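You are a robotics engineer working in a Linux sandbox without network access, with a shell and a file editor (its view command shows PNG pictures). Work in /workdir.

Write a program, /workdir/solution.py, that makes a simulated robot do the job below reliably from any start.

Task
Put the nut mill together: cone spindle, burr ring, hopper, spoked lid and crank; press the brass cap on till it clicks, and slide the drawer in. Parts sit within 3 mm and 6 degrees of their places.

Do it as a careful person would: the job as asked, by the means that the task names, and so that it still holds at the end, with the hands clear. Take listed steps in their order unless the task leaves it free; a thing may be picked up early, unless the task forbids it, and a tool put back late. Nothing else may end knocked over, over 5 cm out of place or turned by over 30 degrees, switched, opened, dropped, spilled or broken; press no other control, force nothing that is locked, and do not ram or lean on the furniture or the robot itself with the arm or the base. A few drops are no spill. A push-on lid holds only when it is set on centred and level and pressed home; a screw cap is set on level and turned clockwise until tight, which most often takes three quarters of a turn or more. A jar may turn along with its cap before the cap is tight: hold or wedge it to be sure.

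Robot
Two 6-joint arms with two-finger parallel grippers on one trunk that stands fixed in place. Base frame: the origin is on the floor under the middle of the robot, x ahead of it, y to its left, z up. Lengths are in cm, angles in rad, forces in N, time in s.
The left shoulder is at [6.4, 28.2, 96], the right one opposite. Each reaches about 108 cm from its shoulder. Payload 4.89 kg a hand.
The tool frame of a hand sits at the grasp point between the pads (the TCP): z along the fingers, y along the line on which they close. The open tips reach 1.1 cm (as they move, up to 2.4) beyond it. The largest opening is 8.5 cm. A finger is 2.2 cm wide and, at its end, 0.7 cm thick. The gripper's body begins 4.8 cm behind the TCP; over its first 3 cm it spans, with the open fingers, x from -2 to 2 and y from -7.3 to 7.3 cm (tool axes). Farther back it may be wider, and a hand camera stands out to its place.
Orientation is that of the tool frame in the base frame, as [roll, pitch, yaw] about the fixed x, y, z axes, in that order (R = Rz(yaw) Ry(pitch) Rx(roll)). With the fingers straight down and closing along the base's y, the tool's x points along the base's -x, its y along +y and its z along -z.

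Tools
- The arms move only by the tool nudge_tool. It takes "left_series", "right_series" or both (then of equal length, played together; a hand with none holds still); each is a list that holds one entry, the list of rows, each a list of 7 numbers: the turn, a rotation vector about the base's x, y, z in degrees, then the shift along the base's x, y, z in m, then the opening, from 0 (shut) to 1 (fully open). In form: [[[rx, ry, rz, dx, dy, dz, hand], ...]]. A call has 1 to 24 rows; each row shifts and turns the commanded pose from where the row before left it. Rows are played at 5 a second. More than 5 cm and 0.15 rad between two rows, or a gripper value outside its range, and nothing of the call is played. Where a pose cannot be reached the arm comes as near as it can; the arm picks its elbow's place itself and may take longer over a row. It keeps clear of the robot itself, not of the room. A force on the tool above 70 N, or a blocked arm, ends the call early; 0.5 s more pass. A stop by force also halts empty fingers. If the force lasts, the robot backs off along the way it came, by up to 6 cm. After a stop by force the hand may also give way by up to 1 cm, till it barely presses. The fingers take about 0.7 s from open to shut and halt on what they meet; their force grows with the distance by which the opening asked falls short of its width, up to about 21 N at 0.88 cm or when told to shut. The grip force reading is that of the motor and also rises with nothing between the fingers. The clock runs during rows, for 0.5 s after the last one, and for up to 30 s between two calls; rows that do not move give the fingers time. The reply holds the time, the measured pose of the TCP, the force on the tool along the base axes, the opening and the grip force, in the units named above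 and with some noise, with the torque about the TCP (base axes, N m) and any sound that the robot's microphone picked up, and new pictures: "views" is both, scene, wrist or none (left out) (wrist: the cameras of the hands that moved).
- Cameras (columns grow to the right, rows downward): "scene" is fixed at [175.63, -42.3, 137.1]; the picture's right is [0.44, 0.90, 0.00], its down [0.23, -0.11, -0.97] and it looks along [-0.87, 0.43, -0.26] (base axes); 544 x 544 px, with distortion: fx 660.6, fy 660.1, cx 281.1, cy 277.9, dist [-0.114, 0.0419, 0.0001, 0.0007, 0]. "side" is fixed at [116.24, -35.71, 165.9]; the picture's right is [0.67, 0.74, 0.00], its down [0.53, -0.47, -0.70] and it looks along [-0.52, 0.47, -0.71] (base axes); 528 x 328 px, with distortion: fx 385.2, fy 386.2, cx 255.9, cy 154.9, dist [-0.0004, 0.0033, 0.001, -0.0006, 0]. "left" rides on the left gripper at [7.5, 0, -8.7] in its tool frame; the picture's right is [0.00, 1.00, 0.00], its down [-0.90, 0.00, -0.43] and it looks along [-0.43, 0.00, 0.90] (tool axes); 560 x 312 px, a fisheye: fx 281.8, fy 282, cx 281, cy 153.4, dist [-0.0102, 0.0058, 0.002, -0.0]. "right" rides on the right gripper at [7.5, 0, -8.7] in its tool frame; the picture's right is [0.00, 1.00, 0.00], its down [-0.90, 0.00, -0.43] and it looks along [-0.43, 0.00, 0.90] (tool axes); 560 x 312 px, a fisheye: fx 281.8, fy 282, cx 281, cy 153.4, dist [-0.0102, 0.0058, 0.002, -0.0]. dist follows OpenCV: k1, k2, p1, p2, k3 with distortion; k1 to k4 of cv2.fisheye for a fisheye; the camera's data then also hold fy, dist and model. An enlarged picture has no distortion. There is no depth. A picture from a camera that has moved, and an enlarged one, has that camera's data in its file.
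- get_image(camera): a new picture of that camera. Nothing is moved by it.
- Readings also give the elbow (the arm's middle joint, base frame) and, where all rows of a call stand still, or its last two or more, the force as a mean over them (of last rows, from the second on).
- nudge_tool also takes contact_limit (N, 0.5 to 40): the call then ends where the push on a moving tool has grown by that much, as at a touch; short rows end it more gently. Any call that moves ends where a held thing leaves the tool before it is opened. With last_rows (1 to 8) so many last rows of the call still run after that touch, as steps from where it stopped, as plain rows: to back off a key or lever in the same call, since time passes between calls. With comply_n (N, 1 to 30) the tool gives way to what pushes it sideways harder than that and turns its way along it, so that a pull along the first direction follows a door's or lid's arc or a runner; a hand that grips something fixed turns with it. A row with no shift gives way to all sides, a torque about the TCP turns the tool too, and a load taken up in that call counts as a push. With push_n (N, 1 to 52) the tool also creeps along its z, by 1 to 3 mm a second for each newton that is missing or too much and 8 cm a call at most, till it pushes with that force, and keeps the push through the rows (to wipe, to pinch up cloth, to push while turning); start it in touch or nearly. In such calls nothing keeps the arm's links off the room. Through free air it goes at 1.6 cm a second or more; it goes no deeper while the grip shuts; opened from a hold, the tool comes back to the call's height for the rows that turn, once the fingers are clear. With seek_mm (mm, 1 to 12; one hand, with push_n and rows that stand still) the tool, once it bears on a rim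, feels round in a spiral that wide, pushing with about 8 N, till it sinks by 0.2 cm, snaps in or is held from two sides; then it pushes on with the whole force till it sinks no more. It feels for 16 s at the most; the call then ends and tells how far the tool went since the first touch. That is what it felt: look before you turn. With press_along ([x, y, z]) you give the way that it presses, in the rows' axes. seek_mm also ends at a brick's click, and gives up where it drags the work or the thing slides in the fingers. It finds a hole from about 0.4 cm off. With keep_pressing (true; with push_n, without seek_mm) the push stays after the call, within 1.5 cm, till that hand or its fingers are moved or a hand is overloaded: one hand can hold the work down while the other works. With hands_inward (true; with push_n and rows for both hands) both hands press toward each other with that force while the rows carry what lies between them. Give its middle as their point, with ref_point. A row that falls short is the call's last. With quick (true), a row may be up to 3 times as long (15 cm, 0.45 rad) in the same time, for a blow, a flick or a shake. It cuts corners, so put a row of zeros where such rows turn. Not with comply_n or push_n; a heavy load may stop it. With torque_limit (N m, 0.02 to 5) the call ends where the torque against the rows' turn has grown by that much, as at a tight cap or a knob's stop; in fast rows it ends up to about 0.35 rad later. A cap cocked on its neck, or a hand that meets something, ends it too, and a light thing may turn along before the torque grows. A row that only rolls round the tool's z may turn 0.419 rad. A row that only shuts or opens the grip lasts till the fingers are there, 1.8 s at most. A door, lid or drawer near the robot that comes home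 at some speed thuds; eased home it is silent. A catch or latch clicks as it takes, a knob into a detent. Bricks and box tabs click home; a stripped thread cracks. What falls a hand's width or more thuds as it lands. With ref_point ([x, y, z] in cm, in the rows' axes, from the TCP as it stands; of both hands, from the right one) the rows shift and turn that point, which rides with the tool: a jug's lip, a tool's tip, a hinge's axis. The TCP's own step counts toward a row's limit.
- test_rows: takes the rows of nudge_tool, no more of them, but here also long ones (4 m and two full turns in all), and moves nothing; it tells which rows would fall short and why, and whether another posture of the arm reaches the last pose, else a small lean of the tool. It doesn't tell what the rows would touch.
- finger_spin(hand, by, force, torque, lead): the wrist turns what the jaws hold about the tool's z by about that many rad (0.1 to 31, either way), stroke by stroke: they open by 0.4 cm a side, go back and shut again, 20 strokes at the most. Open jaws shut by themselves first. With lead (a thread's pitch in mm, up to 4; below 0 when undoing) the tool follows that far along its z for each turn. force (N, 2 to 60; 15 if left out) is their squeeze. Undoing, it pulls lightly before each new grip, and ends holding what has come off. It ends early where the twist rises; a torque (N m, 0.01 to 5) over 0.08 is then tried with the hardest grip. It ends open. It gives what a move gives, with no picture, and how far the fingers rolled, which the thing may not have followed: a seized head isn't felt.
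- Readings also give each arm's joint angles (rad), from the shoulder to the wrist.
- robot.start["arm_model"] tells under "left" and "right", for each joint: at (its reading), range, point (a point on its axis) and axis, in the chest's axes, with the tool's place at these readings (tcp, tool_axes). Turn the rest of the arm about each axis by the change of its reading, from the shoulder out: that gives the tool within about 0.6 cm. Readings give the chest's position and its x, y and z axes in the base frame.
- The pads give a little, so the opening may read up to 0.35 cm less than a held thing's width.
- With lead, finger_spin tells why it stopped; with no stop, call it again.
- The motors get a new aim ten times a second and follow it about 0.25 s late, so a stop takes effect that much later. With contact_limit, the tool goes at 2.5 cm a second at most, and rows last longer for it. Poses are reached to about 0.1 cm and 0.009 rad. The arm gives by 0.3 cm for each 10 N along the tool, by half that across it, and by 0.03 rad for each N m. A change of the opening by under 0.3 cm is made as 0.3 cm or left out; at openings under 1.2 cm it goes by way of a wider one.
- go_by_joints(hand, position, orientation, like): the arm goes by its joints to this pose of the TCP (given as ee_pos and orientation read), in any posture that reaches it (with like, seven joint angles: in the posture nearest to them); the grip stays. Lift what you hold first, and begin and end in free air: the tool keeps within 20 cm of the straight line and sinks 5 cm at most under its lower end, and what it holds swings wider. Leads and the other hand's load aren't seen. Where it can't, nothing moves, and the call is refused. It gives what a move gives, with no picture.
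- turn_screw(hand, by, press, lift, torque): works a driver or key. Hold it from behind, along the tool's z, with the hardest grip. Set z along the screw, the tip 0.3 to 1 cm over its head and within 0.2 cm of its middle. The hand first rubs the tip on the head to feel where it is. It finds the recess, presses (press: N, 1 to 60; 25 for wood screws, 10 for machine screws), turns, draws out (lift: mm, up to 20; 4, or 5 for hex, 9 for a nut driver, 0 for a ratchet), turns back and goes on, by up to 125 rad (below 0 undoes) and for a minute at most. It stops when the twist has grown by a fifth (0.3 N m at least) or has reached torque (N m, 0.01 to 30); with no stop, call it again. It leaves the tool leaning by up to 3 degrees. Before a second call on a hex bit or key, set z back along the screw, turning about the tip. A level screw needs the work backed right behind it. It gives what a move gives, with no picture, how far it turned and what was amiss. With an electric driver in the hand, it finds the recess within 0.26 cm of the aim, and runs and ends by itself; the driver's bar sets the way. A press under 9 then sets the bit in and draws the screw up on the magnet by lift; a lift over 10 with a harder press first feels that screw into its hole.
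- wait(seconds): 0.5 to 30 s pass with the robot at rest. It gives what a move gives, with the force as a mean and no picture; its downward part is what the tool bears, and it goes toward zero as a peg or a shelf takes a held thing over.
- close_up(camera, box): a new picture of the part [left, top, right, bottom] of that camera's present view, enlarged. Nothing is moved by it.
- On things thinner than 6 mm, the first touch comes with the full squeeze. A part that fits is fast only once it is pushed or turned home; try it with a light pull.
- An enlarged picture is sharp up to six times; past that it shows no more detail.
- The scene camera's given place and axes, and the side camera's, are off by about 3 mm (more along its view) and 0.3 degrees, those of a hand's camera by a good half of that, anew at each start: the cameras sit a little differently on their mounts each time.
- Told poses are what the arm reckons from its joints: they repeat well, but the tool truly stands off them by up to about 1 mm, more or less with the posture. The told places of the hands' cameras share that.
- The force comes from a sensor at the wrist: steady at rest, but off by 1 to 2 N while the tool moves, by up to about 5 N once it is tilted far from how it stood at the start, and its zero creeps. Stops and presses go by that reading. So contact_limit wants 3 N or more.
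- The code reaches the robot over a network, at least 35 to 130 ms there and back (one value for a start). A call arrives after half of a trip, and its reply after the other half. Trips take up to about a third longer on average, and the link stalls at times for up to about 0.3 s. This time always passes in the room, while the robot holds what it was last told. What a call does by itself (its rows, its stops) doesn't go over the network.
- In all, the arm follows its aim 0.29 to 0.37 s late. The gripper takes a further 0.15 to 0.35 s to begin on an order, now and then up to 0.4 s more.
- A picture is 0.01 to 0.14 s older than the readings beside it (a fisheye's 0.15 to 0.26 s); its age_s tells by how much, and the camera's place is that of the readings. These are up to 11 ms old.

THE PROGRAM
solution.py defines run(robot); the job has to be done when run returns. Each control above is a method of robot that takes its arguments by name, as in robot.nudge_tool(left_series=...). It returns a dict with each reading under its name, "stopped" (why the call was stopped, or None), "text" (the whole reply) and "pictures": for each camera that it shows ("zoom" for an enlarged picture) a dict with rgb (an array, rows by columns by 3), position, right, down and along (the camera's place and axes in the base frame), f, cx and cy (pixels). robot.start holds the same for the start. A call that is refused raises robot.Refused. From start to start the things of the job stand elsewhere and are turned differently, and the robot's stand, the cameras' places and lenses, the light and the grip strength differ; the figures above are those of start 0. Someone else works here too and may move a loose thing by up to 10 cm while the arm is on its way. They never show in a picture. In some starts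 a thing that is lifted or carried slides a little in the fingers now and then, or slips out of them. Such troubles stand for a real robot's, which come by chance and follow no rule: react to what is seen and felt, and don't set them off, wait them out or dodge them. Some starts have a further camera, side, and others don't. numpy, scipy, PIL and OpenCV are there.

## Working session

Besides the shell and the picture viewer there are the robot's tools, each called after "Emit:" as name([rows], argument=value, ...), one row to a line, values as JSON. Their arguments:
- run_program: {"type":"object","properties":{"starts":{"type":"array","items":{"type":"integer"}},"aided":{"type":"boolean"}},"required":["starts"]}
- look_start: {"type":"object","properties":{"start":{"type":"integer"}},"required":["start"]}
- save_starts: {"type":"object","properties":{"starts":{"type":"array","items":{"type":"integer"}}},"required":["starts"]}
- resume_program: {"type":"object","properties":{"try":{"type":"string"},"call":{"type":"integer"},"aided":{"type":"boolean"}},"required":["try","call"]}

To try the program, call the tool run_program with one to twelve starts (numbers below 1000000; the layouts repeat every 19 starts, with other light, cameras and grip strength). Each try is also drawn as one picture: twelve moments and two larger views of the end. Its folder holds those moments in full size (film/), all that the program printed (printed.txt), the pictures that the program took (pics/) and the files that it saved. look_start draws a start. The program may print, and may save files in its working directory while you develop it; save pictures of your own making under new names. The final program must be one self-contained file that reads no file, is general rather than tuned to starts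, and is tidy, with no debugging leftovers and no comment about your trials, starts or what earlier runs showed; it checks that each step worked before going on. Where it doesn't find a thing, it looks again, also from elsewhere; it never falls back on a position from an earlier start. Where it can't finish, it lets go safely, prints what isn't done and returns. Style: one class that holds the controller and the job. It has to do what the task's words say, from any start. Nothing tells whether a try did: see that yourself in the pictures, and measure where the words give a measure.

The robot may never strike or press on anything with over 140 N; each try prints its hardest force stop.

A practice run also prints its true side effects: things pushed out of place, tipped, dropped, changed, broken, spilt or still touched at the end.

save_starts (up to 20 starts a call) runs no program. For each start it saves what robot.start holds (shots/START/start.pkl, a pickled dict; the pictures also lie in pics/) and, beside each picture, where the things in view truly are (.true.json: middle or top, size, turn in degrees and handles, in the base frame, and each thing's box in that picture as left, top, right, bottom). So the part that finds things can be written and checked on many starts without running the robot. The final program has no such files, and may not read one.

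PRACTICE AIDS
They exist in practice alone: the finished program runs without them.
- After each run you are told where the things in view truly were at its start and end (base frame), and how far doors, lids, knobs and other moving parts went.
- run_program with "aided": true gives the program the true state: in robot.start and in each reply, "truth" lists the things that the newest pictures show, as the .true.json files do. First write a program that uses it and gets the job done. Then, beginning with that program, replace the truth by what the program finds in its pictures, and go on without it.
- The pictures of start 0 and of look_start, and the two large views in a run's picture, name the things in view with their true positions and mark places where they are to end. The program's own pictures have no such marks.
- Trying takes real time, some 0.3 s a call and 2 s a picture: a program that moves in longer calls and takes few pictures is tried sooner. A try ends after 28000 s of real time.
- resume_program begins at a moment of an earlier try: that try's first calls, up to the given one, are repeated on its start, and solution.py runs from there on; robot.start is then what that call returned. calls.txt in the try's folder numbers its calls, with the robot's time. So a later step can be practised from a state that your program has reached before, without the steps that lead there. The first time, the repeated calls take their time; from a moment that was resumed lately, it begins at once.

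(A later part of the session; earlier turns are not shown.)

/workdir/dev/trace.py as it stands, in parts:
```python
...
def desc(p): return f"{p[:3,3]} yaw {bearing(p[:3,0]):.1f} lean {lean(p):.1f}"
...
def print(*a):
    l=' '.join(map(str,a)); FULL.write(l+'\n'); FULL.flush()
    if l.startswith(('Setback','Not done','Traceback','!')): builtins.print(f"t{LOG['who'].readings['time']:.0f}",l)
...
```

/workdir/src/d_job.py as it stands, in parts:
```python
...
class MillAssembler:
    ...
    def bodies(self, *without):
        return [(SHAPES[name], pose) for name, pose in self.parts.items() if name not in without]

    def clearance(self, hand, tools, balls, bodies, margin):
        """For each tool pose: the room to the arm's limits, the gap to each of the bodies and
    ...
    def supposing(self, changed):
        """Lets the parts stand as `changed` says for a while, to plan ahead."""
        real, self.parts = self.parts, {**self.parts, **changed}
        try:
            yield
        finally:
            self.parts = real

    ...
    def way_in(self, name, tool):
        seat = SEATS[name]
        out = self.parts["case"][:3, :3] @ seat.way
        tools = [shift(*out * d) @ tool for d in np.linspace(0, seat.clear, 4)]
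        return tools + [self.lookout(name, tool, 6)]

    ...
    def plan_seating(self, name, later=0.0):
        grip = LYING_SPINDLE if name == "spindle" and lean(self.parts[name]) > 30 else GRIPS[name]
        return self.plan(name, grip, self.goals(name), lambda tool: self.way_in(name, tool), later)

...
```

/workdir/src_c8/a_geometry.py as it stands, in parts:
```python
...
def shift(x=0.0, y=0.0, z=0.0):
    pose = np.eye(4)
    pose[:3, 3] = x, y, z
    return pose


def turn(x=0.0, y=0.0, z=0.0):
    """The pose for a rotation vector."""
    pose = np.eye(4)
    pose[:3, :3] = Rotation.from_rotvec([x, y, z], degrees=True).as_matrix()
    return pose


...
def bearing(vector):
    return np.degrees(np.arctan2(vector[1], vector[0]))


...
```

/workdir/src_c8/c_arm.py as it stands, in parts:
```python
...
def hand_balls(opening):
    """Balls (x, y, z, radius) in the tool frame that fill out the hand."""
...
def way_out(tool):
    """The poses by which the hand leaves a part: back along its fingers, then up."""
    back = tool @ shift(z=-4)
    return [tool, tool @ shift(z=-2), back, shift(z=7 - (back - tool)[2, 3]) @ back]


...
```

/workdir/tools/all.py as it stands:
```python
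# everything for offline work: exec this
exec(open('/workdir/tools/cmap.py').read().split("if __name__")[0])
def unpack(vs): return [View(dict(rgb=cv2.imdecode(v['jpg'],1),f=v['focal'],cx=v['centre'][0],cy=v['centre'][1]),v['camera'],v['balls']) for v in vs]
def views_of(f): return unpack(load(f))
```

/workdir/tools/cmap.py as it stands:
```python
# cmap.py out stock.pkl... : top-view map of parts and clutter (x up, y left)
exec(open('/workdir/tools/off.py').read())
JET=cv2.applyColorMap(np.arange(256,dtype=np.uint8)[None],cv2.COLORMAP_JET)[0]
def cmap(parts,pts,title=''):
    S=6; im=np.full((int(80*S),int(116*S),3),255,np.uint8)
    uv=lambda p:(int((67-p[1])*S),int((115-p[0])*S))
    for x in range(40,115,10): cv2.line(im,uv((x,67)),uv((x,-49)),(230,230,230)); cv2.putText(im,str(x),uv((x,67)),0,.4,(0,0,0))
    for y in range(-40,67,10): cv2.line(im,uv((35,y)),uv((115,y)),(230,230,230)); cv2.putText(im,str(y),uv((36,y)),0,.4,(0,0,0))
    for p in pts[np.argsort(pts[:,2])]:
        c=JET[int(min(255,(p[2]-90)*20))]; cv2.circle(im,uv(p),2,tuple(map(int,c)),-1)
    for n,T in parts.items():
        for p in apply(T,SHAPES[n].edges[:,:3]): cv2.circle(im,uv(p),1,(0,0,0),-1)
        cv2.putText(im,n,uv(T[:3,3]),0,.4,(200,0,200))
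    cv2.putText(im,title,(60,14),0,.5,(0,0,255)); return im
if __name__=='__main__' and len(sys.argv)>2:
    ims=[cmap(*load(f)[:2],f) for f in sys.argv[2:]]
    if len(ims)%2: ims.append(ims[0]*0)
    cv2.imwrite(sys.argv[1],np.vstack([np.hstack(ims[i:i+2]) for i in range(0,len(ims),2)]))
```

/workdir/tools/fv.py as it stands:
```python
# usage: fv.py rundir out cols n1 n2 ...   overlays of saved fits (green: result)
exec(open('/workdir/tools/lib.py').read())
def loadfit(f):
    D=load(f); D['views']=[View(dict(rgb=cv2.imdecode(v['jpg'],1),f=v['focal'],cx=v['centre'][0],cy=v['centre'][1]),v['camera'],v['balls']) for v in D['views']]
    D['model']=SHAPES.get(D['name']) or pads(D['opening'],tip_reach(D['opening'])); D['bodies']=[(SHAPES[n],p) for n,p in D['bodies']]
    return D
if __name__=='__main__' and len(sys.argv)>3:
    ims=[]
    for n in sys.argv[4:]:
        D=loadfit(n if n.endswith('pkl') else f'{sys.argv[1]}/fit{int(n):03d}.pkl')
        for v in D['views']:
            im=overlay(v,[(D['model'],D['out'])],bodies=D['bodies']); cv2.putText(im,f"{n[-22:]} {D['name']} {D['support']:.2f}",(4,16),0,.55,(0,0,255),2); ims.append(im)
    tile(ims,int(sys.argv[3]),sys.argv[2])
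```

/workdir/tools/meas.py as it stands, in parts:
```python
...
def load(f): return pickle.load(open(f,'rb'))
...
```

Emit:
run_program(starts=[101,102,105,107,109,114,115,116,117])

```text
start 101: the program ran to its end; ended at 2055 s after 903 calls; force stops 0; side effects: none; picture: runs/029_start101/film.png
truly, at the start (base frame, cm): nut mill case middle [82.5, 4.7, 94.2], turned -89.0 degrees; cone spindle middle [83.7, 23.7, 97.1], turned -76.0 degrees; burr ring middle [70.3, -4.0, 91.2], turned 49.0 degrees; hopper middle [87.9, -16.2, 92.7], turned 84.0 degrees; spoked lid middle [73.5, -19.3, 91.3], turned -147.0 degrees; crank middle [78.3, 41.3, 92.0], turned -93.0 degrees; mill drawer middle [70.9, 24.3, 92.2], turned 23.0 degrees; brass cap middle [93.0, 6.9, 90.9], turned 21.0 degrees
truly, at the end (base frame, cm): nut mill case middle [82.4, 0.4, 94.2], turned -89.0 degrees; cone spindle middle [82.5, 0.4, 101.7], turned -88.0 degrees; burr ring middle [82.5, 0.4, 98.5], turned 92.0 degrees; hopper middle [82.4, 0.4, 101.2], turned 82.0 degrees; spoked lid middle [82.5, 0.4, 104.6], turned -145.0 degrees; crank middle [82.7, -3.9, 107.8], turned -88.0 degrees; mill drawer middle [85.4, -16.4, 92.2], turned -60.0 degrees; brass cap middle [82.5, 0.3, 108.3], turned 24.0 degrees
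truly, parts that move: kitchen scale tare button slides from 0 (shut) to 2 (open) mm: -0 at the start, -0 to -0 on the way, -0 at the end
t532 Setback: the drawer is not where it was.
t998 Setback: the drawer cannot be got into a good grip.
t1505 Setback: the drawer cannot be got into a good grip.
t2030 Setback: the drawer cannot be got into a good grip.
t2054 Not done: mounting the drawer, shutting the drawer

start 102: the program ran to its end; ended at 563 s after 277 calls; force stops 0; side effects: none; picture: runs/029_start102/film.png
truly, at the start (base frame, cm): nut mill case middle [78.9, 14.5, 94.2], turned -93.0 degrees; cone spindle middle [79.6, 31.3, 97.1], turned -127.0 degrees; burr ring middle [65.6, 5.6, 91.2], turned -63.0 degrees; hopper middle [78.6, -1.9, 92.7], turned -156.0 degrees; spoked lid middle [65.4, -15.7, 91.3], turned 100.0 degrees; crank middle [90.5, 18.8, 92.0], turned -88.0 degrees; mill drawer middle [64.5, 19.3, 92.2], turned -9.0 degrees; brass cap middle [76.5, 38.9, 90.9], turned -51.0 degrees; spindle block middle [79.6, 31.3, 90.9], turned -127.0 degrees
truly, at the end (base frame, cm): nut mill case middle [78.9, 14.5, 94.2], turned -93.0 degrees; cone spindle middle [78.9, 14.5, 101.7], turned -92.0 degrees; burr ring middle [78.9, 14.5, 98.5], turned -93.0 degrees; hopper middle [78.9, 14.5, 101.2], turned -161.0 degrees; spoked lid middle [78.9, 14.5, 104.6], turned 105.0 degrees; crank middle [78.8, 10.2, 107.8], turned -92.0 degrees; mill drawer middle [76.4, 14.6, 93.2], turned -93.0 degrees; brass cap middle [79.0, 14.4, 108.3], turned -52.0 degrees
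truly, parts that move: kitchen scale tare button slides from 0 (shut) to 2 (open) mm: -0 at the start, -0 to -0 on the way, -0 at the end

start 105: the program ran to its end; ended at 894 s after 349 calls; force stops 0; side effects: none; picture: runs/029_start105/film.png
truly, at the start (base frame, cm): nut mill case middle [67.1, 12.3, 94.2], turned -109.0 degrees; cone spindle middle [72.8, 27.4, 97.1], turned -82.0 degrees; burr ring middle [53.1, 11.5, 91.2], turned -126.0 degrees; hopper middle [62.7, -3.2, 92.7], turned -84.0 degrees; spoked lid middle [60.8, -18.0, 91.3], turned 82.0 degrees; crank middle [59.5, 47.7, 92.0], turned -95.0 degrees; mill drawer middle [57.6, 29.9, 92.2], turned -102.0 degrees; brass cap middle [49.2, 45.9, 90.9], turned 134.0 degrees; teaspoon middle [78.5, -12.0, 90.7], turned -82.0 degrees; spindle block middle [72.8, 27.4, 90.9], turned -82.0 degrees; dried date middle [80.2, 4.4, 91.5], turned -95.0 degrees; kitchen scale tare button middle [88.4, -16.5, 91.9], slid to -0.0 (shut 0.0, open 0.2)
truly, at the end (base frame, cm): nut mill case middle [67.1, 12.3, 94.2], turned -109.0 degrees; cone spindle middle [67.0, 12.3, 101.7], turned 152.0 degrees; burr ring middle [67.1, 12.3, 98.5], turned -110.0 degrees; hopper middle [62.7, -3.2, 92.7], turned -84.0 degrees; spoked lid middle [60.8, -18.0, 91.3], turned 82.0 degrees; crank middle [59.5, 47.7, 92.0], turned -95.0 degrees; mill drawer middle [57.6, 29.9, 92.2], turned -102.0 degrees; brass cap middle [49.2, 45.9, 90.9], turned 134.0 degrees
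truly, parts that move: kitchen scale tare button slides from 0 (shut) to 2 (open) mm: -0 at the start, -0 to -0 on the way, -0 at the end
t154 Setback: the hand met something.
t463 !SLIP ring at [ 67.21  12.43 109.54] yaw 160.5 lean 0.1 case [67.11 12.37] heard 
t463 Setback: the ring slipped out of the fingers.
t648 Setback: the ring is not to be seen.
t857 Setback: the ring is not to be seen.
t894 Not done: mounting the ring, mounting the hopper, mounting the lid, mounting the crank, mounting the cap, mounting the drawer, shutting the drawer

start 107: the program ran to its end; ended at 550 s after 266 calls; force stops 0; side effects: none; picture: runs/029_start107/film.png
truly, at the start (base frame, cm): nut mill case middle [69.7, 6.5, 94.2], turned -54.0 degrees; cone spindle middle [84.6, 14.3, 97.1], turned -102.0 degrees; burr ring middle [64.9, -10.0, 91.2], turned -147.0 degrees; hopper middle [83.1, -15.5, 92.7], turned 93.0 degrees; spoked lid middle [70.8, -21.0, 91.3], turned 87.0 degrees; crank middle [78.0, 25.8, 92.0], turned -159.0 degrees; mill drawer middle [66.2, 24.0, 92.2], turned -1.0 degrees; brass cap middle [85.3, 35.9, 90.9], turned -102.0 degrees
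truly, at the end (base frame, cm): nut mill case middle [69.7, 6.5, 94.2], turned -54.0 degrees; cone spindle middle [69.7, 6.4, 101.7], turned -143.0 degrees; burr ring middle [69.7, 6.5, 98.5], turned 127.0 degrees; hopper middle [69.7, 6.5, 101.2], turned 101.0 degrees; spoked lid middle [69.7, 6.4, 104.6], turned 88.0 degrees; crank middle [72.3, 3.0, 107.8], turned -53.0 degrees; mill drawer middle [67.7, 5.0, 93.2], turned -54.0 degrees; brass cap middle [69.8, 6.3, 108.3], turned -110.0 degrees
truly, parts that move: hanging ring turns from -80 (shut) to 80 (open) degrees: -0 at the start, -0 to -0 on the way, -0 at the end; kitchen scale tare button slides from 0 (shut) to 2 (open) mm: -0 at the start, -0 to -0 on the way, -0 at the end

start 109: the program ran to its end; ended at 719 s after 338 calls; force stops 0; side effects: none; picture: runs/029_start109/film.png
truly, at the start (base frame, cm): nut mill case middle [71.3, -6.5, 94.2], turned -105.0 degrees; cone spindle middle [84.3, 10.4, 97.1], turned -108.0 degrees; burr ring middle [58.0, -9.8, 91.2], turned -65.0 degrees; hopper middle [77.9, -28.7, 92.7], turned 19.0 degrees; spoked lid middle [62.9, -29.0, 91.3], turned 93.0 degrees; crank middle [87.4, 20.2, 92.0], turned 166.0 degrees; mill drawer middle [66.8, 17.9, 92.2], turned -70.0 degrees; brass cap middle [74.8, 29.5, 90.9], turned 113.0 degrees
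truly, at the end (base frame, cm): nut mill case middle [71.3, -6.5, 94.2], turned -105.0 degrees; cone spindle middle [71.3, -6.5, 101.7], turned -103.0 degrees; burr ring middle [71.3, -6.5, 98.5], turned -106.0 degrees; hopper middle [71.2, -6.5, 101.2], turned 20.0 degrees; spoked lid middle [71.3, -6.5, 104.6], turned 92.0 degrees; crank middle [72.2, -2.4, 107.8], turned 77.0 degrees; mill drawer middle [68.8, -5.9, 93.2], turned -105.0 degrees; brass cap middle [71.3, -6.5, 108.3], turned 111.0 degrees
truly, parts that move: hanging ring turns from -80 (shut) to 80 (open) degrees: -0 at the start, -0 to -0 on the way, -0 at the end; kitchen scale tare button slides from 0 (shut) to 2 (open) mm: -0 at the start, -0 to -0 on the way, -0 at the end
t191 !SLIP ring at [58.15 -9.76 92.96] yaw 24.7 lean 0.1 case [71.41 -6.5 ] heard 
t191 Setback: the ring slipped out of the fingers.

start 114: the program ran to its end; ended at 770 s after 359 calls; force stops 0; side effects: none; picture: runs/029_start114/film.png
truly, at the start (base frame, cm): nut mill case middle [77.4, 12.3, 94.2], turned 154.0 degrees; cone spindle middle [80.7, 29.8, 97.1], turned -103.0 degrees; burr ring middle [85.3, -11.2, 91.2], turned 180.0 degrees; hopper middle [71.7, -3.0, 92.7], turned -90.0 degrees; spoked lid middle [70.2, -16.4, 91.3], turned 57.0 degrees; crank middle [71.1, 29.7, 92.0], turned 109.0 degrees; mill drawer middle [74.4, 49.9, 92.2], turned 117.0 degrees; brass cap middle [91.2, 15.7, 90.9], turned 156.0 degrees; spindle block middle [80.7, 29.8, 90.9], turned -103.0 degrees
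truly, at the end (base frame, cm): nut mill case middle [77.6, 12.2, 94.2], turned -145.0 degrees; cone spindle middle [77.6, 12.2, 101.7], turned -149.0 degrees; burr ring middle [77.6, 12.2, 98.5], turned -145.0 degrees; hopper middle [77.5, 12.2, 101.2], turned -86.0 degrees; spoked lid middle [77.6, 12.2, 104.6], turned 62.0 degrees; crank middle [81.3, 14.3, 107.8], turned 31.0 degrees; mill drawer middle [76.2, 14.3, 93.2], turned -145.0 degrees; brass cap middle [77.7, 12.3, 108.3], turned 127.0 degrees
truly, parts that move: kitchen scale tare button slides from 0 (shut) to 2 (open) mm: -0 at the start, -0 to -0 on the way, -0 at the end
t244 !SLIP ring at [ 85.4  -11.2   92.98] yaw 89.7 lean 0.4 case [77.6  12.21] heard 
t244 Setback: the ring slipped out of the fingers.

start 115: the program ran to its end; ended at 526 s after 277 calls; force stops 0; side effects: none; picture: runs/029_start115/film.png
truly, at the start (base frame, cm): nut mill case middle [80.0, 14.3, 94.2], turned -84.0 degrees; cone spindle middle [82.6, 30.9, 97.1], turned -104.0 degrees; burr ring middle [66.4, 19.2, 91.2], turned 50.0 degrees; hopper middle [79.7, -3.1, 92.7], turned 77.0 degrees; spoked lid middle [73.0, -18.1, 91.3], turned -28.0 degrees; crank middle [68.5, 33.0, 92.0], turned 77.0 degrees; mill drawer middle [75.3, 51.5, 92.2], turned 61.0 degrees; brass cap middle [76.5, 37.8, 90.9], turned -138.0 degrees
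truly, at the end (base frame, cm): nut mill case middle [80.0, 14.3, 94.2], turned -84.0 degrees; cone spindle middle [80.0, 14.4, 101.7], turned -84.0 degrees; burr ring middle [80.0, 14.3, 98.5], turned 96.0 degrees; hopper middle [80.0, 14.4, 101.2], turned 79.0 degrees; spoked lid middle [80.0, 14.4, 104.6], turned -24.0 degrees; crank middle [79.5, 18.6, 107.8], turned 97.0 degrees; mill drawer middle [77.5, 14.1, 93.2], turned -84.0 degrees; brass cap middle [80.0, 14.5, 108.3], turned -147.0 degrees
truly, parts that move: kitchen scale tare button slides from 0 (shut) to 2 (open) mm: -0 at the start, -0 to -0 on the way, -0 at the end

start 116: the program ran to its end; ended at 888 s after 416 calls; force stops 0; side effects: none; picture: runs/029_start116/film.png
truly, at the start (base frame, cm): nut mill case middle [76.1, 8.0, 94.2], turned -74.0 degrees; cone spindle middle [84.2, 21.7, 97.1], turned -89.0 degrees; burr ring middle [63.0, -1.8, 91.2], turned -87.0 degrees; hopper middle [83.9, -9.5, 92.7], turned -81.0 degrees; spoked lid middle [69.1, -23.5, 91.3], turned 138.0 degrees; crank middle [91.4, 29.1, 92.0], turned 180.0 degrees; mill drawer middle [70.9, 27.0, 92.2], turned -87.0 degrees; brass cap middle [93.4, 18.1, 90.9], turned 118.0 degrees; spindle block middle [84.2, 21.7, 90.9], turned -89.0 degrees
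truly, at the end (base frame, cm): nut mill case middle [76.1, 8.0, 94.2], turned -74.0 degrees; cone spindle middle [76.2, 8.0, 101.7], turned -74.0 degrees; burr ring middle [76.1, 7.9, 98.5], turned -74.0 degrees; hopper middle [76.1, 7.9, 101.2], turned -78.0 degrees; spoked lid middle [76.2, 8.0, 104.6], turned 137.0 degrees; crank middle [80.3, 9.1, 107.8], turned 16.0 degrees; mill drawer middle [73.7, 7.2, 93.2], turned -74.0 degrees; brass cap middle [76.3, 8.0, 108.3], turned 119.0 degrees
truly, parts that move: kitchen scale tare button slides from 0 (shut) to 2 (open) mm: -0 at the start, -0 to -0 on the way, -0 at the end
t360 !SLIP crank at [91.12 24.33 95.02] yaw 162.6 lean 0.6 case [76.03  7.97] heard 
t360 Setback: the crank slipped out of the fingers.
t629 !SLIP drawer at [72.99 27.16 92.89] yaw -177.3 lean 0.0 case [76.13  7.93] heard 
t629 Setback: the drawer slipped out of the fingers.

start 117: the program ran to its end; ended at 567 s after 282 calls; force stops 0; side effects: none; picture: runs/029_start117/film.png
truly, at the start (base frame, cm): nut mill case middle [78.4, 19.8, 94.2], turned 173.0 degrees; cone spindle middle [78.6, 33.4, 97.1], turned -107.0 degrees; burr ring middle [67.1, 35.1, 91.2], turned 63.0 degrees; hopper middle [80.0, 3.7, 92.7], turned -61.0 degrees; spoked lid middle [78.0, -12.5, 91.3], turned 2.0 degrees; crank middle [98.3, 33.2, 92.0], turned -68.0 degrees; mill drawer middle [71.0, 46.8, 92.2], turned 86.0 degrees; brass cap middle [62.8, 9.5, 90.9], turned -71.0 degrees
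truly, at the end (base frame, cm): nut mill case middle [75.9, 19.9, 94.2], turned -137.0 degrees; cone spindle middle [75.9, 19.8, 101.7], turned -137.0 degrees; burr ring middle [75.9, 19.8, 98.5], turned 43.0 degrees; hopper middle [75.9, 19.8, 101.2], turned -62.0 degrees; spoked lid middle [75.9, 19.8, 104.6], turned -2.0 degrees; crank middle [78.8, 16.8, 107.8], turned -46.0 degrees; mill drawer middle [74.2, 21.8, 93.2], turned -137.0 degrees; brass cap middle [75.9, 19.8, 108.3], turned -72.0 degrees
truly, parts that move: kitchen scale tare button slides from 0 (shut) to 2 (open) mm: -0 at the start, -0 to -0 on the way, -0 at the end
```

```bash
cd /workdir; grep MEM runs/029_*/log.txt | cut -d/ -f2- | tr '\n' ' '; echo; awk '/PLAN drawer/{f=1} f' runs/029_start101/log.txt | grep -E "PLAN|Setback|EXAM|  drawer|  case|  crank|  block" | cut -c1-170 | head -40; echo; grep -v "^   far" runs/029_start105/log.txt | sed -n 14,200p | cut -c1-175 | grep -vE "^   (hopper|lid|drawer|crank|block|cap) "
```

```text
029_start101/log.txt:MEM 423 cpu 654 029_start102/log.txt:MEM 354 cpu 84 029_start105/log.txt:MEM 887 cpu 607 029_start107/log.txt:MEM 334 cpu 88 029_start109/log.txt:MEM 471 cpu 206 029_start114/log.txt:MEM 484 cpu 209 029_start115/log.txt:MEM 324 cpu 80 029_start116/log.txt:MEM 470 cpu 212 029_start117/log.txt:MEM 356 cpu 93 
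PLAN drawer t460 left head 113->15 tilt 0->0 cost 1.5 goal [70.31 25.   90.  ] yaw -165.0 lean 0.0
EXAM 1 drawer guess [70.27 25.02 89.86] yaw -165.3 lean 0.2 -> 0.92 [70.31 25.02 89.85] yaw -165.2 lean 0.4
PLAN drawer t510 left head 15->30 tilt -0->0 cost 2.1 goal [75.62 15.93 90.  ] yaw -150.0 lean 0.0
Setback: the drawer is not where it was.
EXAM 2 drawer guess [75.37 31.48 89.85] yaw -164.9 lean 0.2 -> 0.83 [75.42 31.49 89.9 ] yaw -165.0 lean 0.7
   case [82.43  0.43 90.  ] yaw -178.8 lean 0.0
   crank [ 82.54   0.26 106.27] yaw -88.8 lean 4.1
   block [83.68 23.6  90.  ] yaw 13.8 lean 0.0
   drawer [75.42 31.49 89.9 ] yaw -165.0 lean 0.7
PLAN drawer t639 left head 15->15 tilt 0->0 cost 3.6 goal [70.24 25.16 90.  ] yaw -165.0 lean 0.0
EXAM 3 drawer guess [70.28 25.2  89.86] yaw -165.0 lean 0.2 -> 0.90 [70.29 25.19 89.88] yaw -165.0 lean 0.5
PLAN drawer t706 left head 15->15 tilt -1->0 cost 2.9 goal [67.38 15.06 90.  ] yaw -165.0 lean 0.0
EXAM 4 drawer guess [67.39 15.1  89.88] yaw -165.1 lean 0.1 -> 0.90 [67.42 15.07 89.86] yaw -164.9 lean 0.2
PLAN drawer t759 right head 15->-15 tilt -0->0 cost 1.7 goal [ 81.28 -16.8   90.  ] yaw 165.0 lean 0.0
EXAM 5 drawer guess [ 81.35 -16.73  90.  ] yaw 165.3 lean 0.1 -> 0.79 [ 81.28 -16.79  89.97] yaw 165.3 lean 0.7
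PLAN drawer t827 right head -15->-15 tilt -1->0 cost 1.4 goal [ 73.24 -19.11  90.  ] yaw 165.0 lean 0.0
EXAM 6 drawer guess [ 73.24 -19.15  89.95] yaw 164.8 lean 0.2 -> 0.86 [ 73.2  -19.18  89.94] yaw 164.9 lean 0.3
PLAN drawer t884 right head -15->-15 tilt -0->0 cost 1.6 goal [ 73.24 -19.11  90.  ] yaw 165.0 lean 0.0
EXAM 7 drawer guess [ 73.26 -19.18  89.98] yaw 164.8 lean 0.1 -> 0.84 [ 73.23 -19.19  89.97] yaw 164.9 lean 0.4
PLAN drawer t940 right head -15->-15 tilt -0->0 cost 1.6 goal [ 87.19 -16.8   90.  ] yaw 165.0 lean 0.0
EXAM 8 drawer guess [ 87.21 -16.8   90.04] yaw 165.0 lean 0.2 -> 0.89 [ 87.21 -16.83  89.91] yaw 165.1 lean 0.3
Setback: the drawer cannot be got into a good grip.
EXAM 9 drawer guess [ 86.99 -16.82  89.99] yaw 165.1 lean 1.7 -> 0.85 [ 87.11 -16.77  90.01] yaw 165.2 lean 0.7
   case [82.42  0.42 90.  ] yaw -178.8 lean 0.0
   crank [ 82.54   0.24 106.27] yaw -88.8 lean 4.1
   block [83.68 23.58 90.  ] yaw 13.7 lean 0.0
   drawer [ 87.11 -16.77  90.01] yaw 165.2 lean 0.7
PLAN drawer t1116 right head -15->-0 tilt 0->0 cost 2.6 goal [68.32 -5.4  90.  ] yaw 180.0 lean 0.0
EXAM 10 drawer guess [68.35 -5.44 89.98] yaw 180.0 lean 0.3 -> 0.83 [68.33 -5.45 89.99] yaw 179.9 lean 0.2
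PLAN drawer t1188 left head -0->-0 tilt 0->0 cost 10.8 goal [77.8  11.68 90.  ] yaw 180.0 lean 0.0
EXAM 11 drawer guess [77.8  11.68 89.91] yaw -179.7 lean 0.1 -> 0.92 [77.81 11.62 89.83] yaw -179.7 lean 0.5
PLAN drawer t1258 left head 0->15 tilt 0->0 cost 10.3 goal [70.23 25.15 90.  ] yaw -165.0 lean 0.0
EXAM 12 drawer guess [70.3  25.16 89.89] yaw -165.2 lean 0.2 -> 0.89 [70.36 25.15 89.86] yaw -165.2 lean 0.2
PLAN drawer t1316 left head 15->15 tilt -0->0 cost 3.5 goal [67.38 15.05 90.  ] yaw -165.0 lean 0.0
EXAM 13 drawer guess [67.41 15.12 89.85] yaw -165.1 lean 0.2 -> 0.84 [67.43 15.1  89.93] yaw -165.1 lean 0.4
PLAN drawer t1370 right head 15->-15 tilt -0->0 cost 4.1 goal [ 87.19 -16.81  90.  ] yaw 165.0 lean 0.0
EXAM 14 drawer guess [ 87.18 -16.83  90.  ] yaw 165.1 lean 0.1 -> 0.80 [ 87.16 -16.8   89.95] yaw 165.0 lean 0.9
PLAN drawer t1447 right head -15->-15 tilt -0->0 cost 3.3 goal [ 73.23 -19.12  90.  ] yaw 165.0 lean 0.0
EXAM 15 drawer guess [ 73.2  -19.13  90.  ] yaw 165.1 lean 0.1 -> 0.82 [ 73.18 -19.18  89.98] yaw 165.1 lean 0.4
Setback: the drawer cannot be got into a good grip.

   ring [53.26 11.58 90.  ] yaw 144.1 lean 0.0
   spindle [72.88 27.5  90.5 ] yaw 7.7 lean 0.0
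   fit007 case sup 0.94 [67.17 12.41 90.06] yaw 160.7 lean 0.0 d [-0.03  0.01  0.06] r [ 0.   -0.    0.08]
PLAN spindle t112 left head -22->-49 tilt 25->25 cost 0.8 goal [67.17 12.41 95.19] yaw -19.3 lean 0.0
   fit008 spindle sup 0.90 [72.84 27.43 90.52] yaw 7.6 lean 0.0 d [-0.04 -0.07  0.02] r [ 0.   -0.   -0.03]
   fit009 spindle sup 0.92 [72.84 27.34 90.54] yaw 7.6 lean 0.0 d [-0.   -0.09  0.02] r [ 0.   -0.   -0.06]
   fit010 spindle sup 0.90 [72.87 27.4  93.45] yaw 7.5 lean 2.1 d [ 0.01  0.11 -0.06] r [ 1.12  1.75 -0.15]
   fit011 spindle sup 0.72 [63.83 16.02 99.86] yaw -19.0 lean 6.3 d [-0.72  0.63  0.07] r [4.29 4.48 0.38]
   fit012 spindle sup 0.72 [63.77 16.1  99.31] yaw -19.3 lean 6.2 d [-0.79  0.71  0.23] r [4.2  4.37 0.08]
   fit013 spindle sup 0.64 [64.56 15.64 99.71] yaw -20.2 lean 1.6 d [-0.97  1.38 -0.01] r [ 7.22  4.1  -0.7 ]
   fit014 spindle sup 0.75 [63.42 16.45 99.63] yaw -19.2 lean 9.0 d [-0.16 -0.08 -0.06] r [-0.67  0.54  0.17]
   fit015 spindle sup 0.62 [64.28 15.65 98.33] yaw -19.2 lean 2.6 d [-0.27  0.26  0.04] r [1.81 1.72 0.26]
   fit016 case sup 0.94 [67.15 12.3  90.07] yaw 160.5 lean 0.0 d [-0.02 -0.11  0.01] r [ 0.   -0.   -0.18]
   t153 [6.0] stop=in row 3 (left hand): touch p [ 66.5   13.15 110.68] off [ 0.02 -0.06  2.49] F [-1.1, 0.0, -0.6] T [0.01, -0.15, 0.01] op 1.18
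Setback: the hand met something.
   fit017 spindle sup 0.76 [72.96 27.35 93.73] yaw 7.3 lean 0.6 d [ 0.07 -0.11  0.01] r [-0.48 -0.45 -0.21]
   fit018 spindle sup 0.80 [72.95 27.35 93.34] yaw 7.6 lean 0.5 d [ 0.06 -0.11  0.31] r [-0.49 -0.23  0.08]
   fit019 spindle sup 0.63 [74.2  26.44 93.81] yaw 8.4 lean 6.3 d [-0.07 -0.43  0.14] r [-0.72  3.55  0.58]
   fit020 spindle sup 0.83 [71.65 27.96 93.57] yaw 8.0 lean 7.4 d [ 0.13 -0.07 -0.04] r [-0.65 -1.42  0.31]
   fit021 spindle sup 0.73 [72.9  27.37 92.39] yaw 7.5 lean 0.1 d [ 0.   -0.09  0.17] r [-0.16  0.09  0.03]
   t162 [4.0] stop=in row 3 (left hand): touch p [ 71.77  27.87 104.22] off [ 0.02 -0.02  4.65] F [0.4, -0.2, 0.7] T [0.01, -0.07, -0.04] op 1.18
EXAM 1 spindle guess [72.24 27.71 94.24] yaw 155.2 lean 105.5 -> 0.72 [72.32 27.59 93.91] yaw 143.7 lean 105.3
STOCK cpu 100.3 t 275.0 {'left': array([ 0.24, -0.02,  0.13]), 'right': array([-0.12, -0.02,  0.15])}
   case [67.18 12.37 90.  ] yaw 160.6 lean 0.0
   ring [53.27 11.6  90.  ] yaw 144.1 lean 0.0
   spindle [72.32 27.59 93.91] yaw 143.7 lean 105.3
   fit022 case sup 0.93 [67.09 12.37 90.09] yaw 160.5 lean 0.0 d [-0.09  0.    0.09] r [ 0.    0.   -0.13]
PLAN spindle t303 left head -21->183 tilt -1->-1 cost 7.4 goal [68.62 39.94 93.8 ] yaw -12.6 lean 105.3
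   fit023 spindle sup 0.71 [72.36 27.58 93.95] yaw 143.7 lean 105.3 d [ 0.05 -0.01  0.04] r [-0.   -0.    0.01]
   fit024 spindle sup 0.72 [72.35 27.55 93.96] yaw 143.7 lean 105.3 d [-0.01 -0.03  0.01] r [0.   0.   0.01]
   fit025 spindle sup 0.84 [72.4  27.49 97.18] yaw 143.9 lean 105.5 d [ 0.04 -0.07  0.21] r [0.11 0.14 0.26]
   fit026 spindle sup 0.83 [72.4  27.5  97.16] yaw 144.2 lean 105.6 d [ 0.04 -0.06  0.89] r [0.07 0.24 0.23]
   fit027 spindle sup 0.85 [72.38 27.48 97.13] yaw 143.5 lean 105.0 d [0.33 0.03 1.42] r [ 3.05  7.97 -1.32]
   fit028 spindle sup 0.84 [72.42 27.49 97.23] yaw 144.4 lean 106.1 d [-0.4  -0.1  -0.56] r [-2.8  -7.59  1.85]
   fit029 spindle sup 0.51 [72.21 27.71 95.05] yaw 144.3 lean 106.6 d [-0.15  0.15 -0.42] r [-0.08  1.49 -2.64]
   fit030 spindle sup 0.83 [68.62 40.   96.69] yaw -12.8 lean 105.0 d [-0.    0.03 -0.05] r [-0.04  0.42  0.02]
   fit031 spindle sup 0.83 [68.63 40.   96.7 ] yaw -12.4 lean 105.2 d [0.   0.02 0.65] r [ 0.03  0.15 -0.04]
   fit032 spindle sup 0.82 [68.64 40.01 96.63] yaw -13.2 lean 104.4 d [-0.25 -0.18  1.14] r [ 0.43 -7.85 -1.58]
   fit033 spindle sup 0.75 [68.52 39.92 97.03] yaw -10.5 lean 108.6 d [ 0.33  0.16 -0.52] r [-0.3   5.62  0.93]
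   fit034 spindle sup 0.59 [69.06 40.34 94.2 ] yaw -27.3 lean 96.3 d [ 0.44  0.37 -1.05] r [-0.14  9.08  1.01]
   t355 [4.0] stop=in row 17 (left hand): touch p [61.86 39.64 93.44] off [-0.01  0.04  2.26] F [-0.1, 0.0, -1.1] T [0.01, 0.06, 0.02] op 1.22
EXAM 2 spindle guess [68.6  39.97 94.06] yaw -12.9 lean 105.2 -> 0.74 [68.86 39.01 91.93] yaw -31.9 lean 96.3
PLAN spindle t370 left head 177->236 tilt -31->65 cost 2.5 goal [67.09 12.37 95.22] yaw -109.5 lean 0.0
   fit035 spindle sup 0.84 [68.79 39.02 91.91] yaw -32.0 lean 96.3 d [-0.07  0.01 -0.02] r [-0.   -0.   -0.12]
   fit036 spindle sup 0.89 [68.71 39.03 91.93] yaw -32.0 lean 96.3 d [-0.09  0.01  0.02] r [-0.   -0.    0.06]
   fit037 spindle sup 0.90 [68.76 39.14 94.88] yaw -30.0 lean 96.3 d [ 0.04  0.13 -0.01] r [ 0.3  -0.03 -0.28]
   fit038 spindle sup 0.89 [68.78 39.11 94.87] yaw -27.8 lean 96.3 d [0.05 0.1  0.69] r [ 0.58 -0.12 -0.42]
   fit039 spindle sup 0.64 [69.03 39.25 93.94] yaw -140.6 lean 86.5 d [0.31 0.05 0.2 ] r [ 0.17  0.98 -0.33]
   fit040 spindle sup 0.85 [68.94 39.12 94.89] yaw -26.5 lean 97.4 d [ 0.35  0.29 -0.73] r [0.72 7.6  1.23]
   fit041 spindle sup 0.46 [68.55 39.7  92.56] yaw -65.4 lean 91.1 d [-0.18  0.69 -0.83] r [1.58 5.07 0.87]
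   fit042 spindle sup 0.88 [68.11 13.95 99.49] yaw -109.6 lean 1.0 d [-0.03  0.02 -0.2 ] r [ 0.93 -0.45 -0.05]
   fit043 spindle sup 0.88 [68.11 13.95 99.43] yaw -109.6 lean 1.4 d [-0.03  0.02  0.44] r [ 1.26 -0.71 -0.05]
   fit044 spindle sup 0.64 [67.52 13.21 99.54] yaw -109.1 lean 9.9 d [-0.07  0.07 -0.08] r [-0.39  0.97  0.11]
   fit045 spindle sup 0.88 [68.11 13.95 99.44] yaw -109.6 lean 1.4 d [-0.57 -0.78 -0.06] r [-6.24  4.39  0.05]
   fit046 spindle sup 0.60 [67.7  13.2  98.58] yaw -109.6 lean 5.5 d [-0.44 -0.73  0.39] r [-4.76  2.71 -0.08]
   fit047 case sup 0.95 [67.03 12.41 90.06] yaw 160.6 lean 0.0 d [-0.06  0.04 -0.02] r [-0.   -0.    0.12]
   t428 [4.0] stop=in row 20 (left hand): touch p [ 68.23  14.05 102.06] off [-0.01  0.02  0.1 ] F [-2.5, 0.8, -0.2] T [0.01, -0.08, 0.23] op 1.22
   fit048 case sup 0.95 [66.99 12.39 90.11] yaw 160.8 lean 0.0 d [-0.04 -0.02  0.05] r [-0.   -0.    0.14]
   fit049 spindle sup 0.90 [67.05 12.41 95.15] yaw -109.3 lean 0.3 d [ 0.02 -0.02  0.11] r [ 0.07 -0.22 -0.07]
SEAT spindle [-0.05 -0.04 -0.09] 0.3
PLAN ring t435 left head -81->-64 tilt 35->35 cost 2.1 goal [66.99 12.39 97.41] yaw 160.8 lean 0.0
   fit050 ring sup 0.99 [53.16 11.51 90.02] yaw 143.5 lean 0.0 d [-0.11 -0.09  0.02] r [ 0.    0.   -0.57]
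   fit051 ring sup 0.99 [53.16 11.51 90.02] yaw 143.5 lean 0.0 d [-0. -0.  0.] r [ 0.  0. -0.]
   fit052 ring sup 0.96 [53.13 11.46 90.01] yaw 143.6 lean 0.0 d [-0.03 -0.05 -0.01] r [0.  0.  0.1]
   fit053 ring sup 0.96 [53.13 11.46 90.01] yaw 143.6 lean 0.0 d [-0. -0. -0.] r [0. 0. 0.]
   fit054 ring sup 0.97 [53.04 11.47 92.99] yaw 143.5 lean 0.1 d [-0.05 -0.    0.05] r [ 0.15 -0.11 -0.12]
   fit055 ring sup 0.97 [53.04 11.47 92.99] yaw 143.5 lean 0.1 d [-0. -0.  0.] r [ 0.  0. -0.]
   fit056 ring sup 0.95 [ 63.87  18.71 109.1 ] yaw 161.0 lean 0.1 d [ 0.01  0.01 -0.51] r [-0.34 -0.17  0.34]
   fit057 ring sup 0.95 [ 63.87  18.71 109.1 ] yaw 161.0 lean 0.1 d [-0.  0. -0.] r [-0.    0.    0.01]
   fit058 case sup 0.96 [67.11 12.37 90.09] yaw 160.6 lean 0.0 d [ 0.12 -0.02 -0.02] r [ 0.  -0.  -0.2]
!SLIP ring at [ 67.21  12.43 109.54] yaw 160.5 lean 0.1 case [67.11 12.37] heard 
Setback: the ring slipped out of the fingers.
EXAM 2 ring guess [67.25 12.4  97.33] yaw 159.9 lean 1.9 -> 0.00 [67.25 12.4  97.33] yaw 159.9 lean 1.9
EXAM 3 ring guess [60.94 14.71 92.28] yaw -17.5 lean 81.9 -> 0.58 [60.9  14.64 92.18] yaw -22.1 lean 82.1
EXAM 4 ring guess [81.64  4.05 89.76] yaw 135.8 lean 6.5 -> 0.28 [81.92  4.1  89.23] yaw 134.3 lean 16.8
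EXAM 5 ring guess [60.88 14.58 92.37] yaw -176.5 lean 85.0 -> 0.30 [60.89 14.6  92.33] yaw -30.3 lean 95.8
STOCK cpu 199.4 t 647.5 {'left': array([ 0.24, -0.02,  0.13]), 'right': array([-0.12, -0.02,  0.15])}
   case [67.22 12.4  90.  ] yaw 160.7 lean 0.0
   spindle [67.27 12.42 95.04] yaw -109.3 lean 0.3
Setback: the ring is not to be seen.
EXAM 5 ring guess [67.26 12.4  97.32] yaw 160.0 lean 2.2 -> 0.00 [67.26 12.4  97.32] yaw 160.0 lean 2.2
EXAM 6 ring guess [81.64  4.02 92.32] yaw -113.2 lean 178.6 -> 0.27 [81.61  4.87 89.97] yaw 154.2 lean 2.1
EXAM 7 ring guess [62.64 -3.21 92.22] yaw -78.0 lean 176.5 -> 0.38 [62.61 -3.33 89.72] yaw 76.6 lean 2.2
EXAM 8 ring guess [60.63 13.8  92.33] yaw -168.4 lean 86.6 -> 0.44 [60.69 13.28 92.38] yaw -175.4 lean 89.3
STOCK cpu 201.8 t 857.0 {'left': array([ 0.24, -0.02,  0.13]), 'right': array([-0.12, -0.02,  0.15])}
   case [67.22 12.4  90.  ] yaw 160.6 lean 0.0
   spindle [67.27 12.41 95.04] yaw -109.4 lean 0.3
Setback: the ring is not to be seen.
Not done: mounting the ring, mounting the hopper, mounting the lid, mounting the crank, mounting the cap, mounting the drawer, shutting the drawer
MEM 887 cpu 607
```

```bash
cd /workdir && python3 tools/fv.py runs/029_start105 /tmp/m.png 4 10 11 14 15 17 18 20 21; grep -E "PLAN|SEAT" runs/029_start101/log.txt | head -14 | cut -c1-150; cat > /tmp/t.py <<'E'
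exec(open('/workdir/tools/all.py').read())
for n in (2,3):
    st=load(f'runs/029_start101/stock{n}.pkl'); J=job(6); J.mounted=list(st[3]); J.work_area=st[4]; J.parts=dict(st[0]); J.clutter=cKDTree(st[1])
    p=J.plan_seating('drawer'); print(desc(J.parts['drawer']),p.hand,p.cost)
    for pose in (shift(70.24,25.16,90)@turn(z=-165),shift(70.24,25.16,89.87)@turn(z=-165),shift(73.24,-19.1,90)@turn(z=165),shift(70.9,24.3,90)@turn(z=-67)):
        with J.supposing({'drawer':pose}):
            p=J.plan_seating('drawer'); T=p.goal@p.hold; print('  ',desc(pose),p.hand,round(p.cost,1),'head',round(bearing(T[:3,1])+90),'tilt',round(np.degrees(np.arcsin(T[2,0]))),T[:3,3])
            if np.isfinite(p.cost):
                room,gaps,loose=J.clearance(p.hand,np.array(J.way_in('drawer',T)),hand_balls(7.6),J.bodies('drawer'),2); print(room,dict(zip([k for k in J.parts if k!='drawer']+['counter'],np.round(gaps.min(1),1).tolist())),loose.min())
                room,gaps,loose=J.clearance(p.hand,np.array(way_out(T)),hand_balls(8.5),J.bodies('drawer'),2); print(room,dict(zip([k for k in J.parts if k!='drawer']+['counter'],np.round(gaps.min(1),1).tolist())),loose.min())
E
timeout 500 python3 -u /tmp/t.py
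```

```text
PLAN case t112 left head -89->-89 tilt 12->12 cost 1.3 goal [82.48  0.18 90.03] yaw -179.1 lean 0.0
PLAN spindle t159 left head 28->16 tilt 25->25 cost 0.8 goal [82.34  0.35 94.99] yaw 1.2 lean 0.0
SEAT spindle [-0.02  0.03  0.03] 0.0
PLAN ring t209 right head 48->91 tilt 35->35 cost 2.1 goal [82.52  0.4  97.2 ] yaw -178.8 lean 0.0
SEAT ring [-0.    0.02  0.01] 0.5
PLAN hopper t264 right head 45->46 tilt 25->25 cost 3.0 goal [82.43  0.45 98.5 ] yaw 1.3 lean 0.0
SEAT hopper [0.09 0.12 0.1 ] 0.2
PLAN lid t310 right head 63->61 tilt 25->25 cost 1.2 goal [ 82.5    0.44 103.19] yaw 1.1 lean 0.0
SEAT lid [-0.02  0.04  0.12] 0.2
PLAN crank t358 left head -48->-43 tilt 25->25 cost 51.8 goal [ 82.47   0.46 106.07] yaw -87.7 lean 0.0
SEAT crank [-0.11  0.18  0.17] 4.1
PLAN cap t410 left head -75->-73 tilt 45->45 cost 3.7 goal [ 82.47   0.3  107.4 ] yaw 1.6 lean 0.0
SEAT cap [ 0.1   0.11 -0.1 ] 1.0
PLAN drawer t460 left head 113->15 tilt 0->0 cost 1.5 goal [70.31 25.   90.  ] yaw -165.0 lean 0.0
[75.42 31.49 89.9 ] yaw -165.0 lean 0.7 right inf
   [70.24 25.16 90.  ] yaw -165.0 lean 0.0 right inf head 1 tilt 0 [77.23  0.32 91.14]
   [70.24 25.16 89.87] yaw -165.0 lean 0.0 right inf head 1 tilt 0 [77.23  0.32 91.14]
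   [ 73.24 -19.1   90.  ] yaw 165.0 lean 0.0 right inf head 1 tilt 0 [77.23  0.32 91.14]
   [70.9 24.3 90. ] yaw -67.0 lean 0.0 right inf head 1 tilt 0 [77.23  0.32 91.14]
[ 87.11 -16.77  90.01] yaw 165.2 lean 0.7 right inf
   [70.24 25.16 90.  ] yaw -165.0 lean 0.0 right inf head 1 tilt 0 [77.22  0.31 91.14]
   [70.24 25.16 89.87] yaw -165.0 lean 0.0 right inf head 1 tilt 0 [77.22  0.31 91.14]
   [ 73.24 -19.1   90.  ] yaw 165.0 lean 0.0 right inf head 1 tilt 0 [77.22  0.31 91.14]
   [70.9 24.3 90. ] yaw -67.0 lean 0.0 right inf head 1 tilt 0 [77.22  0.31 91.14]
```

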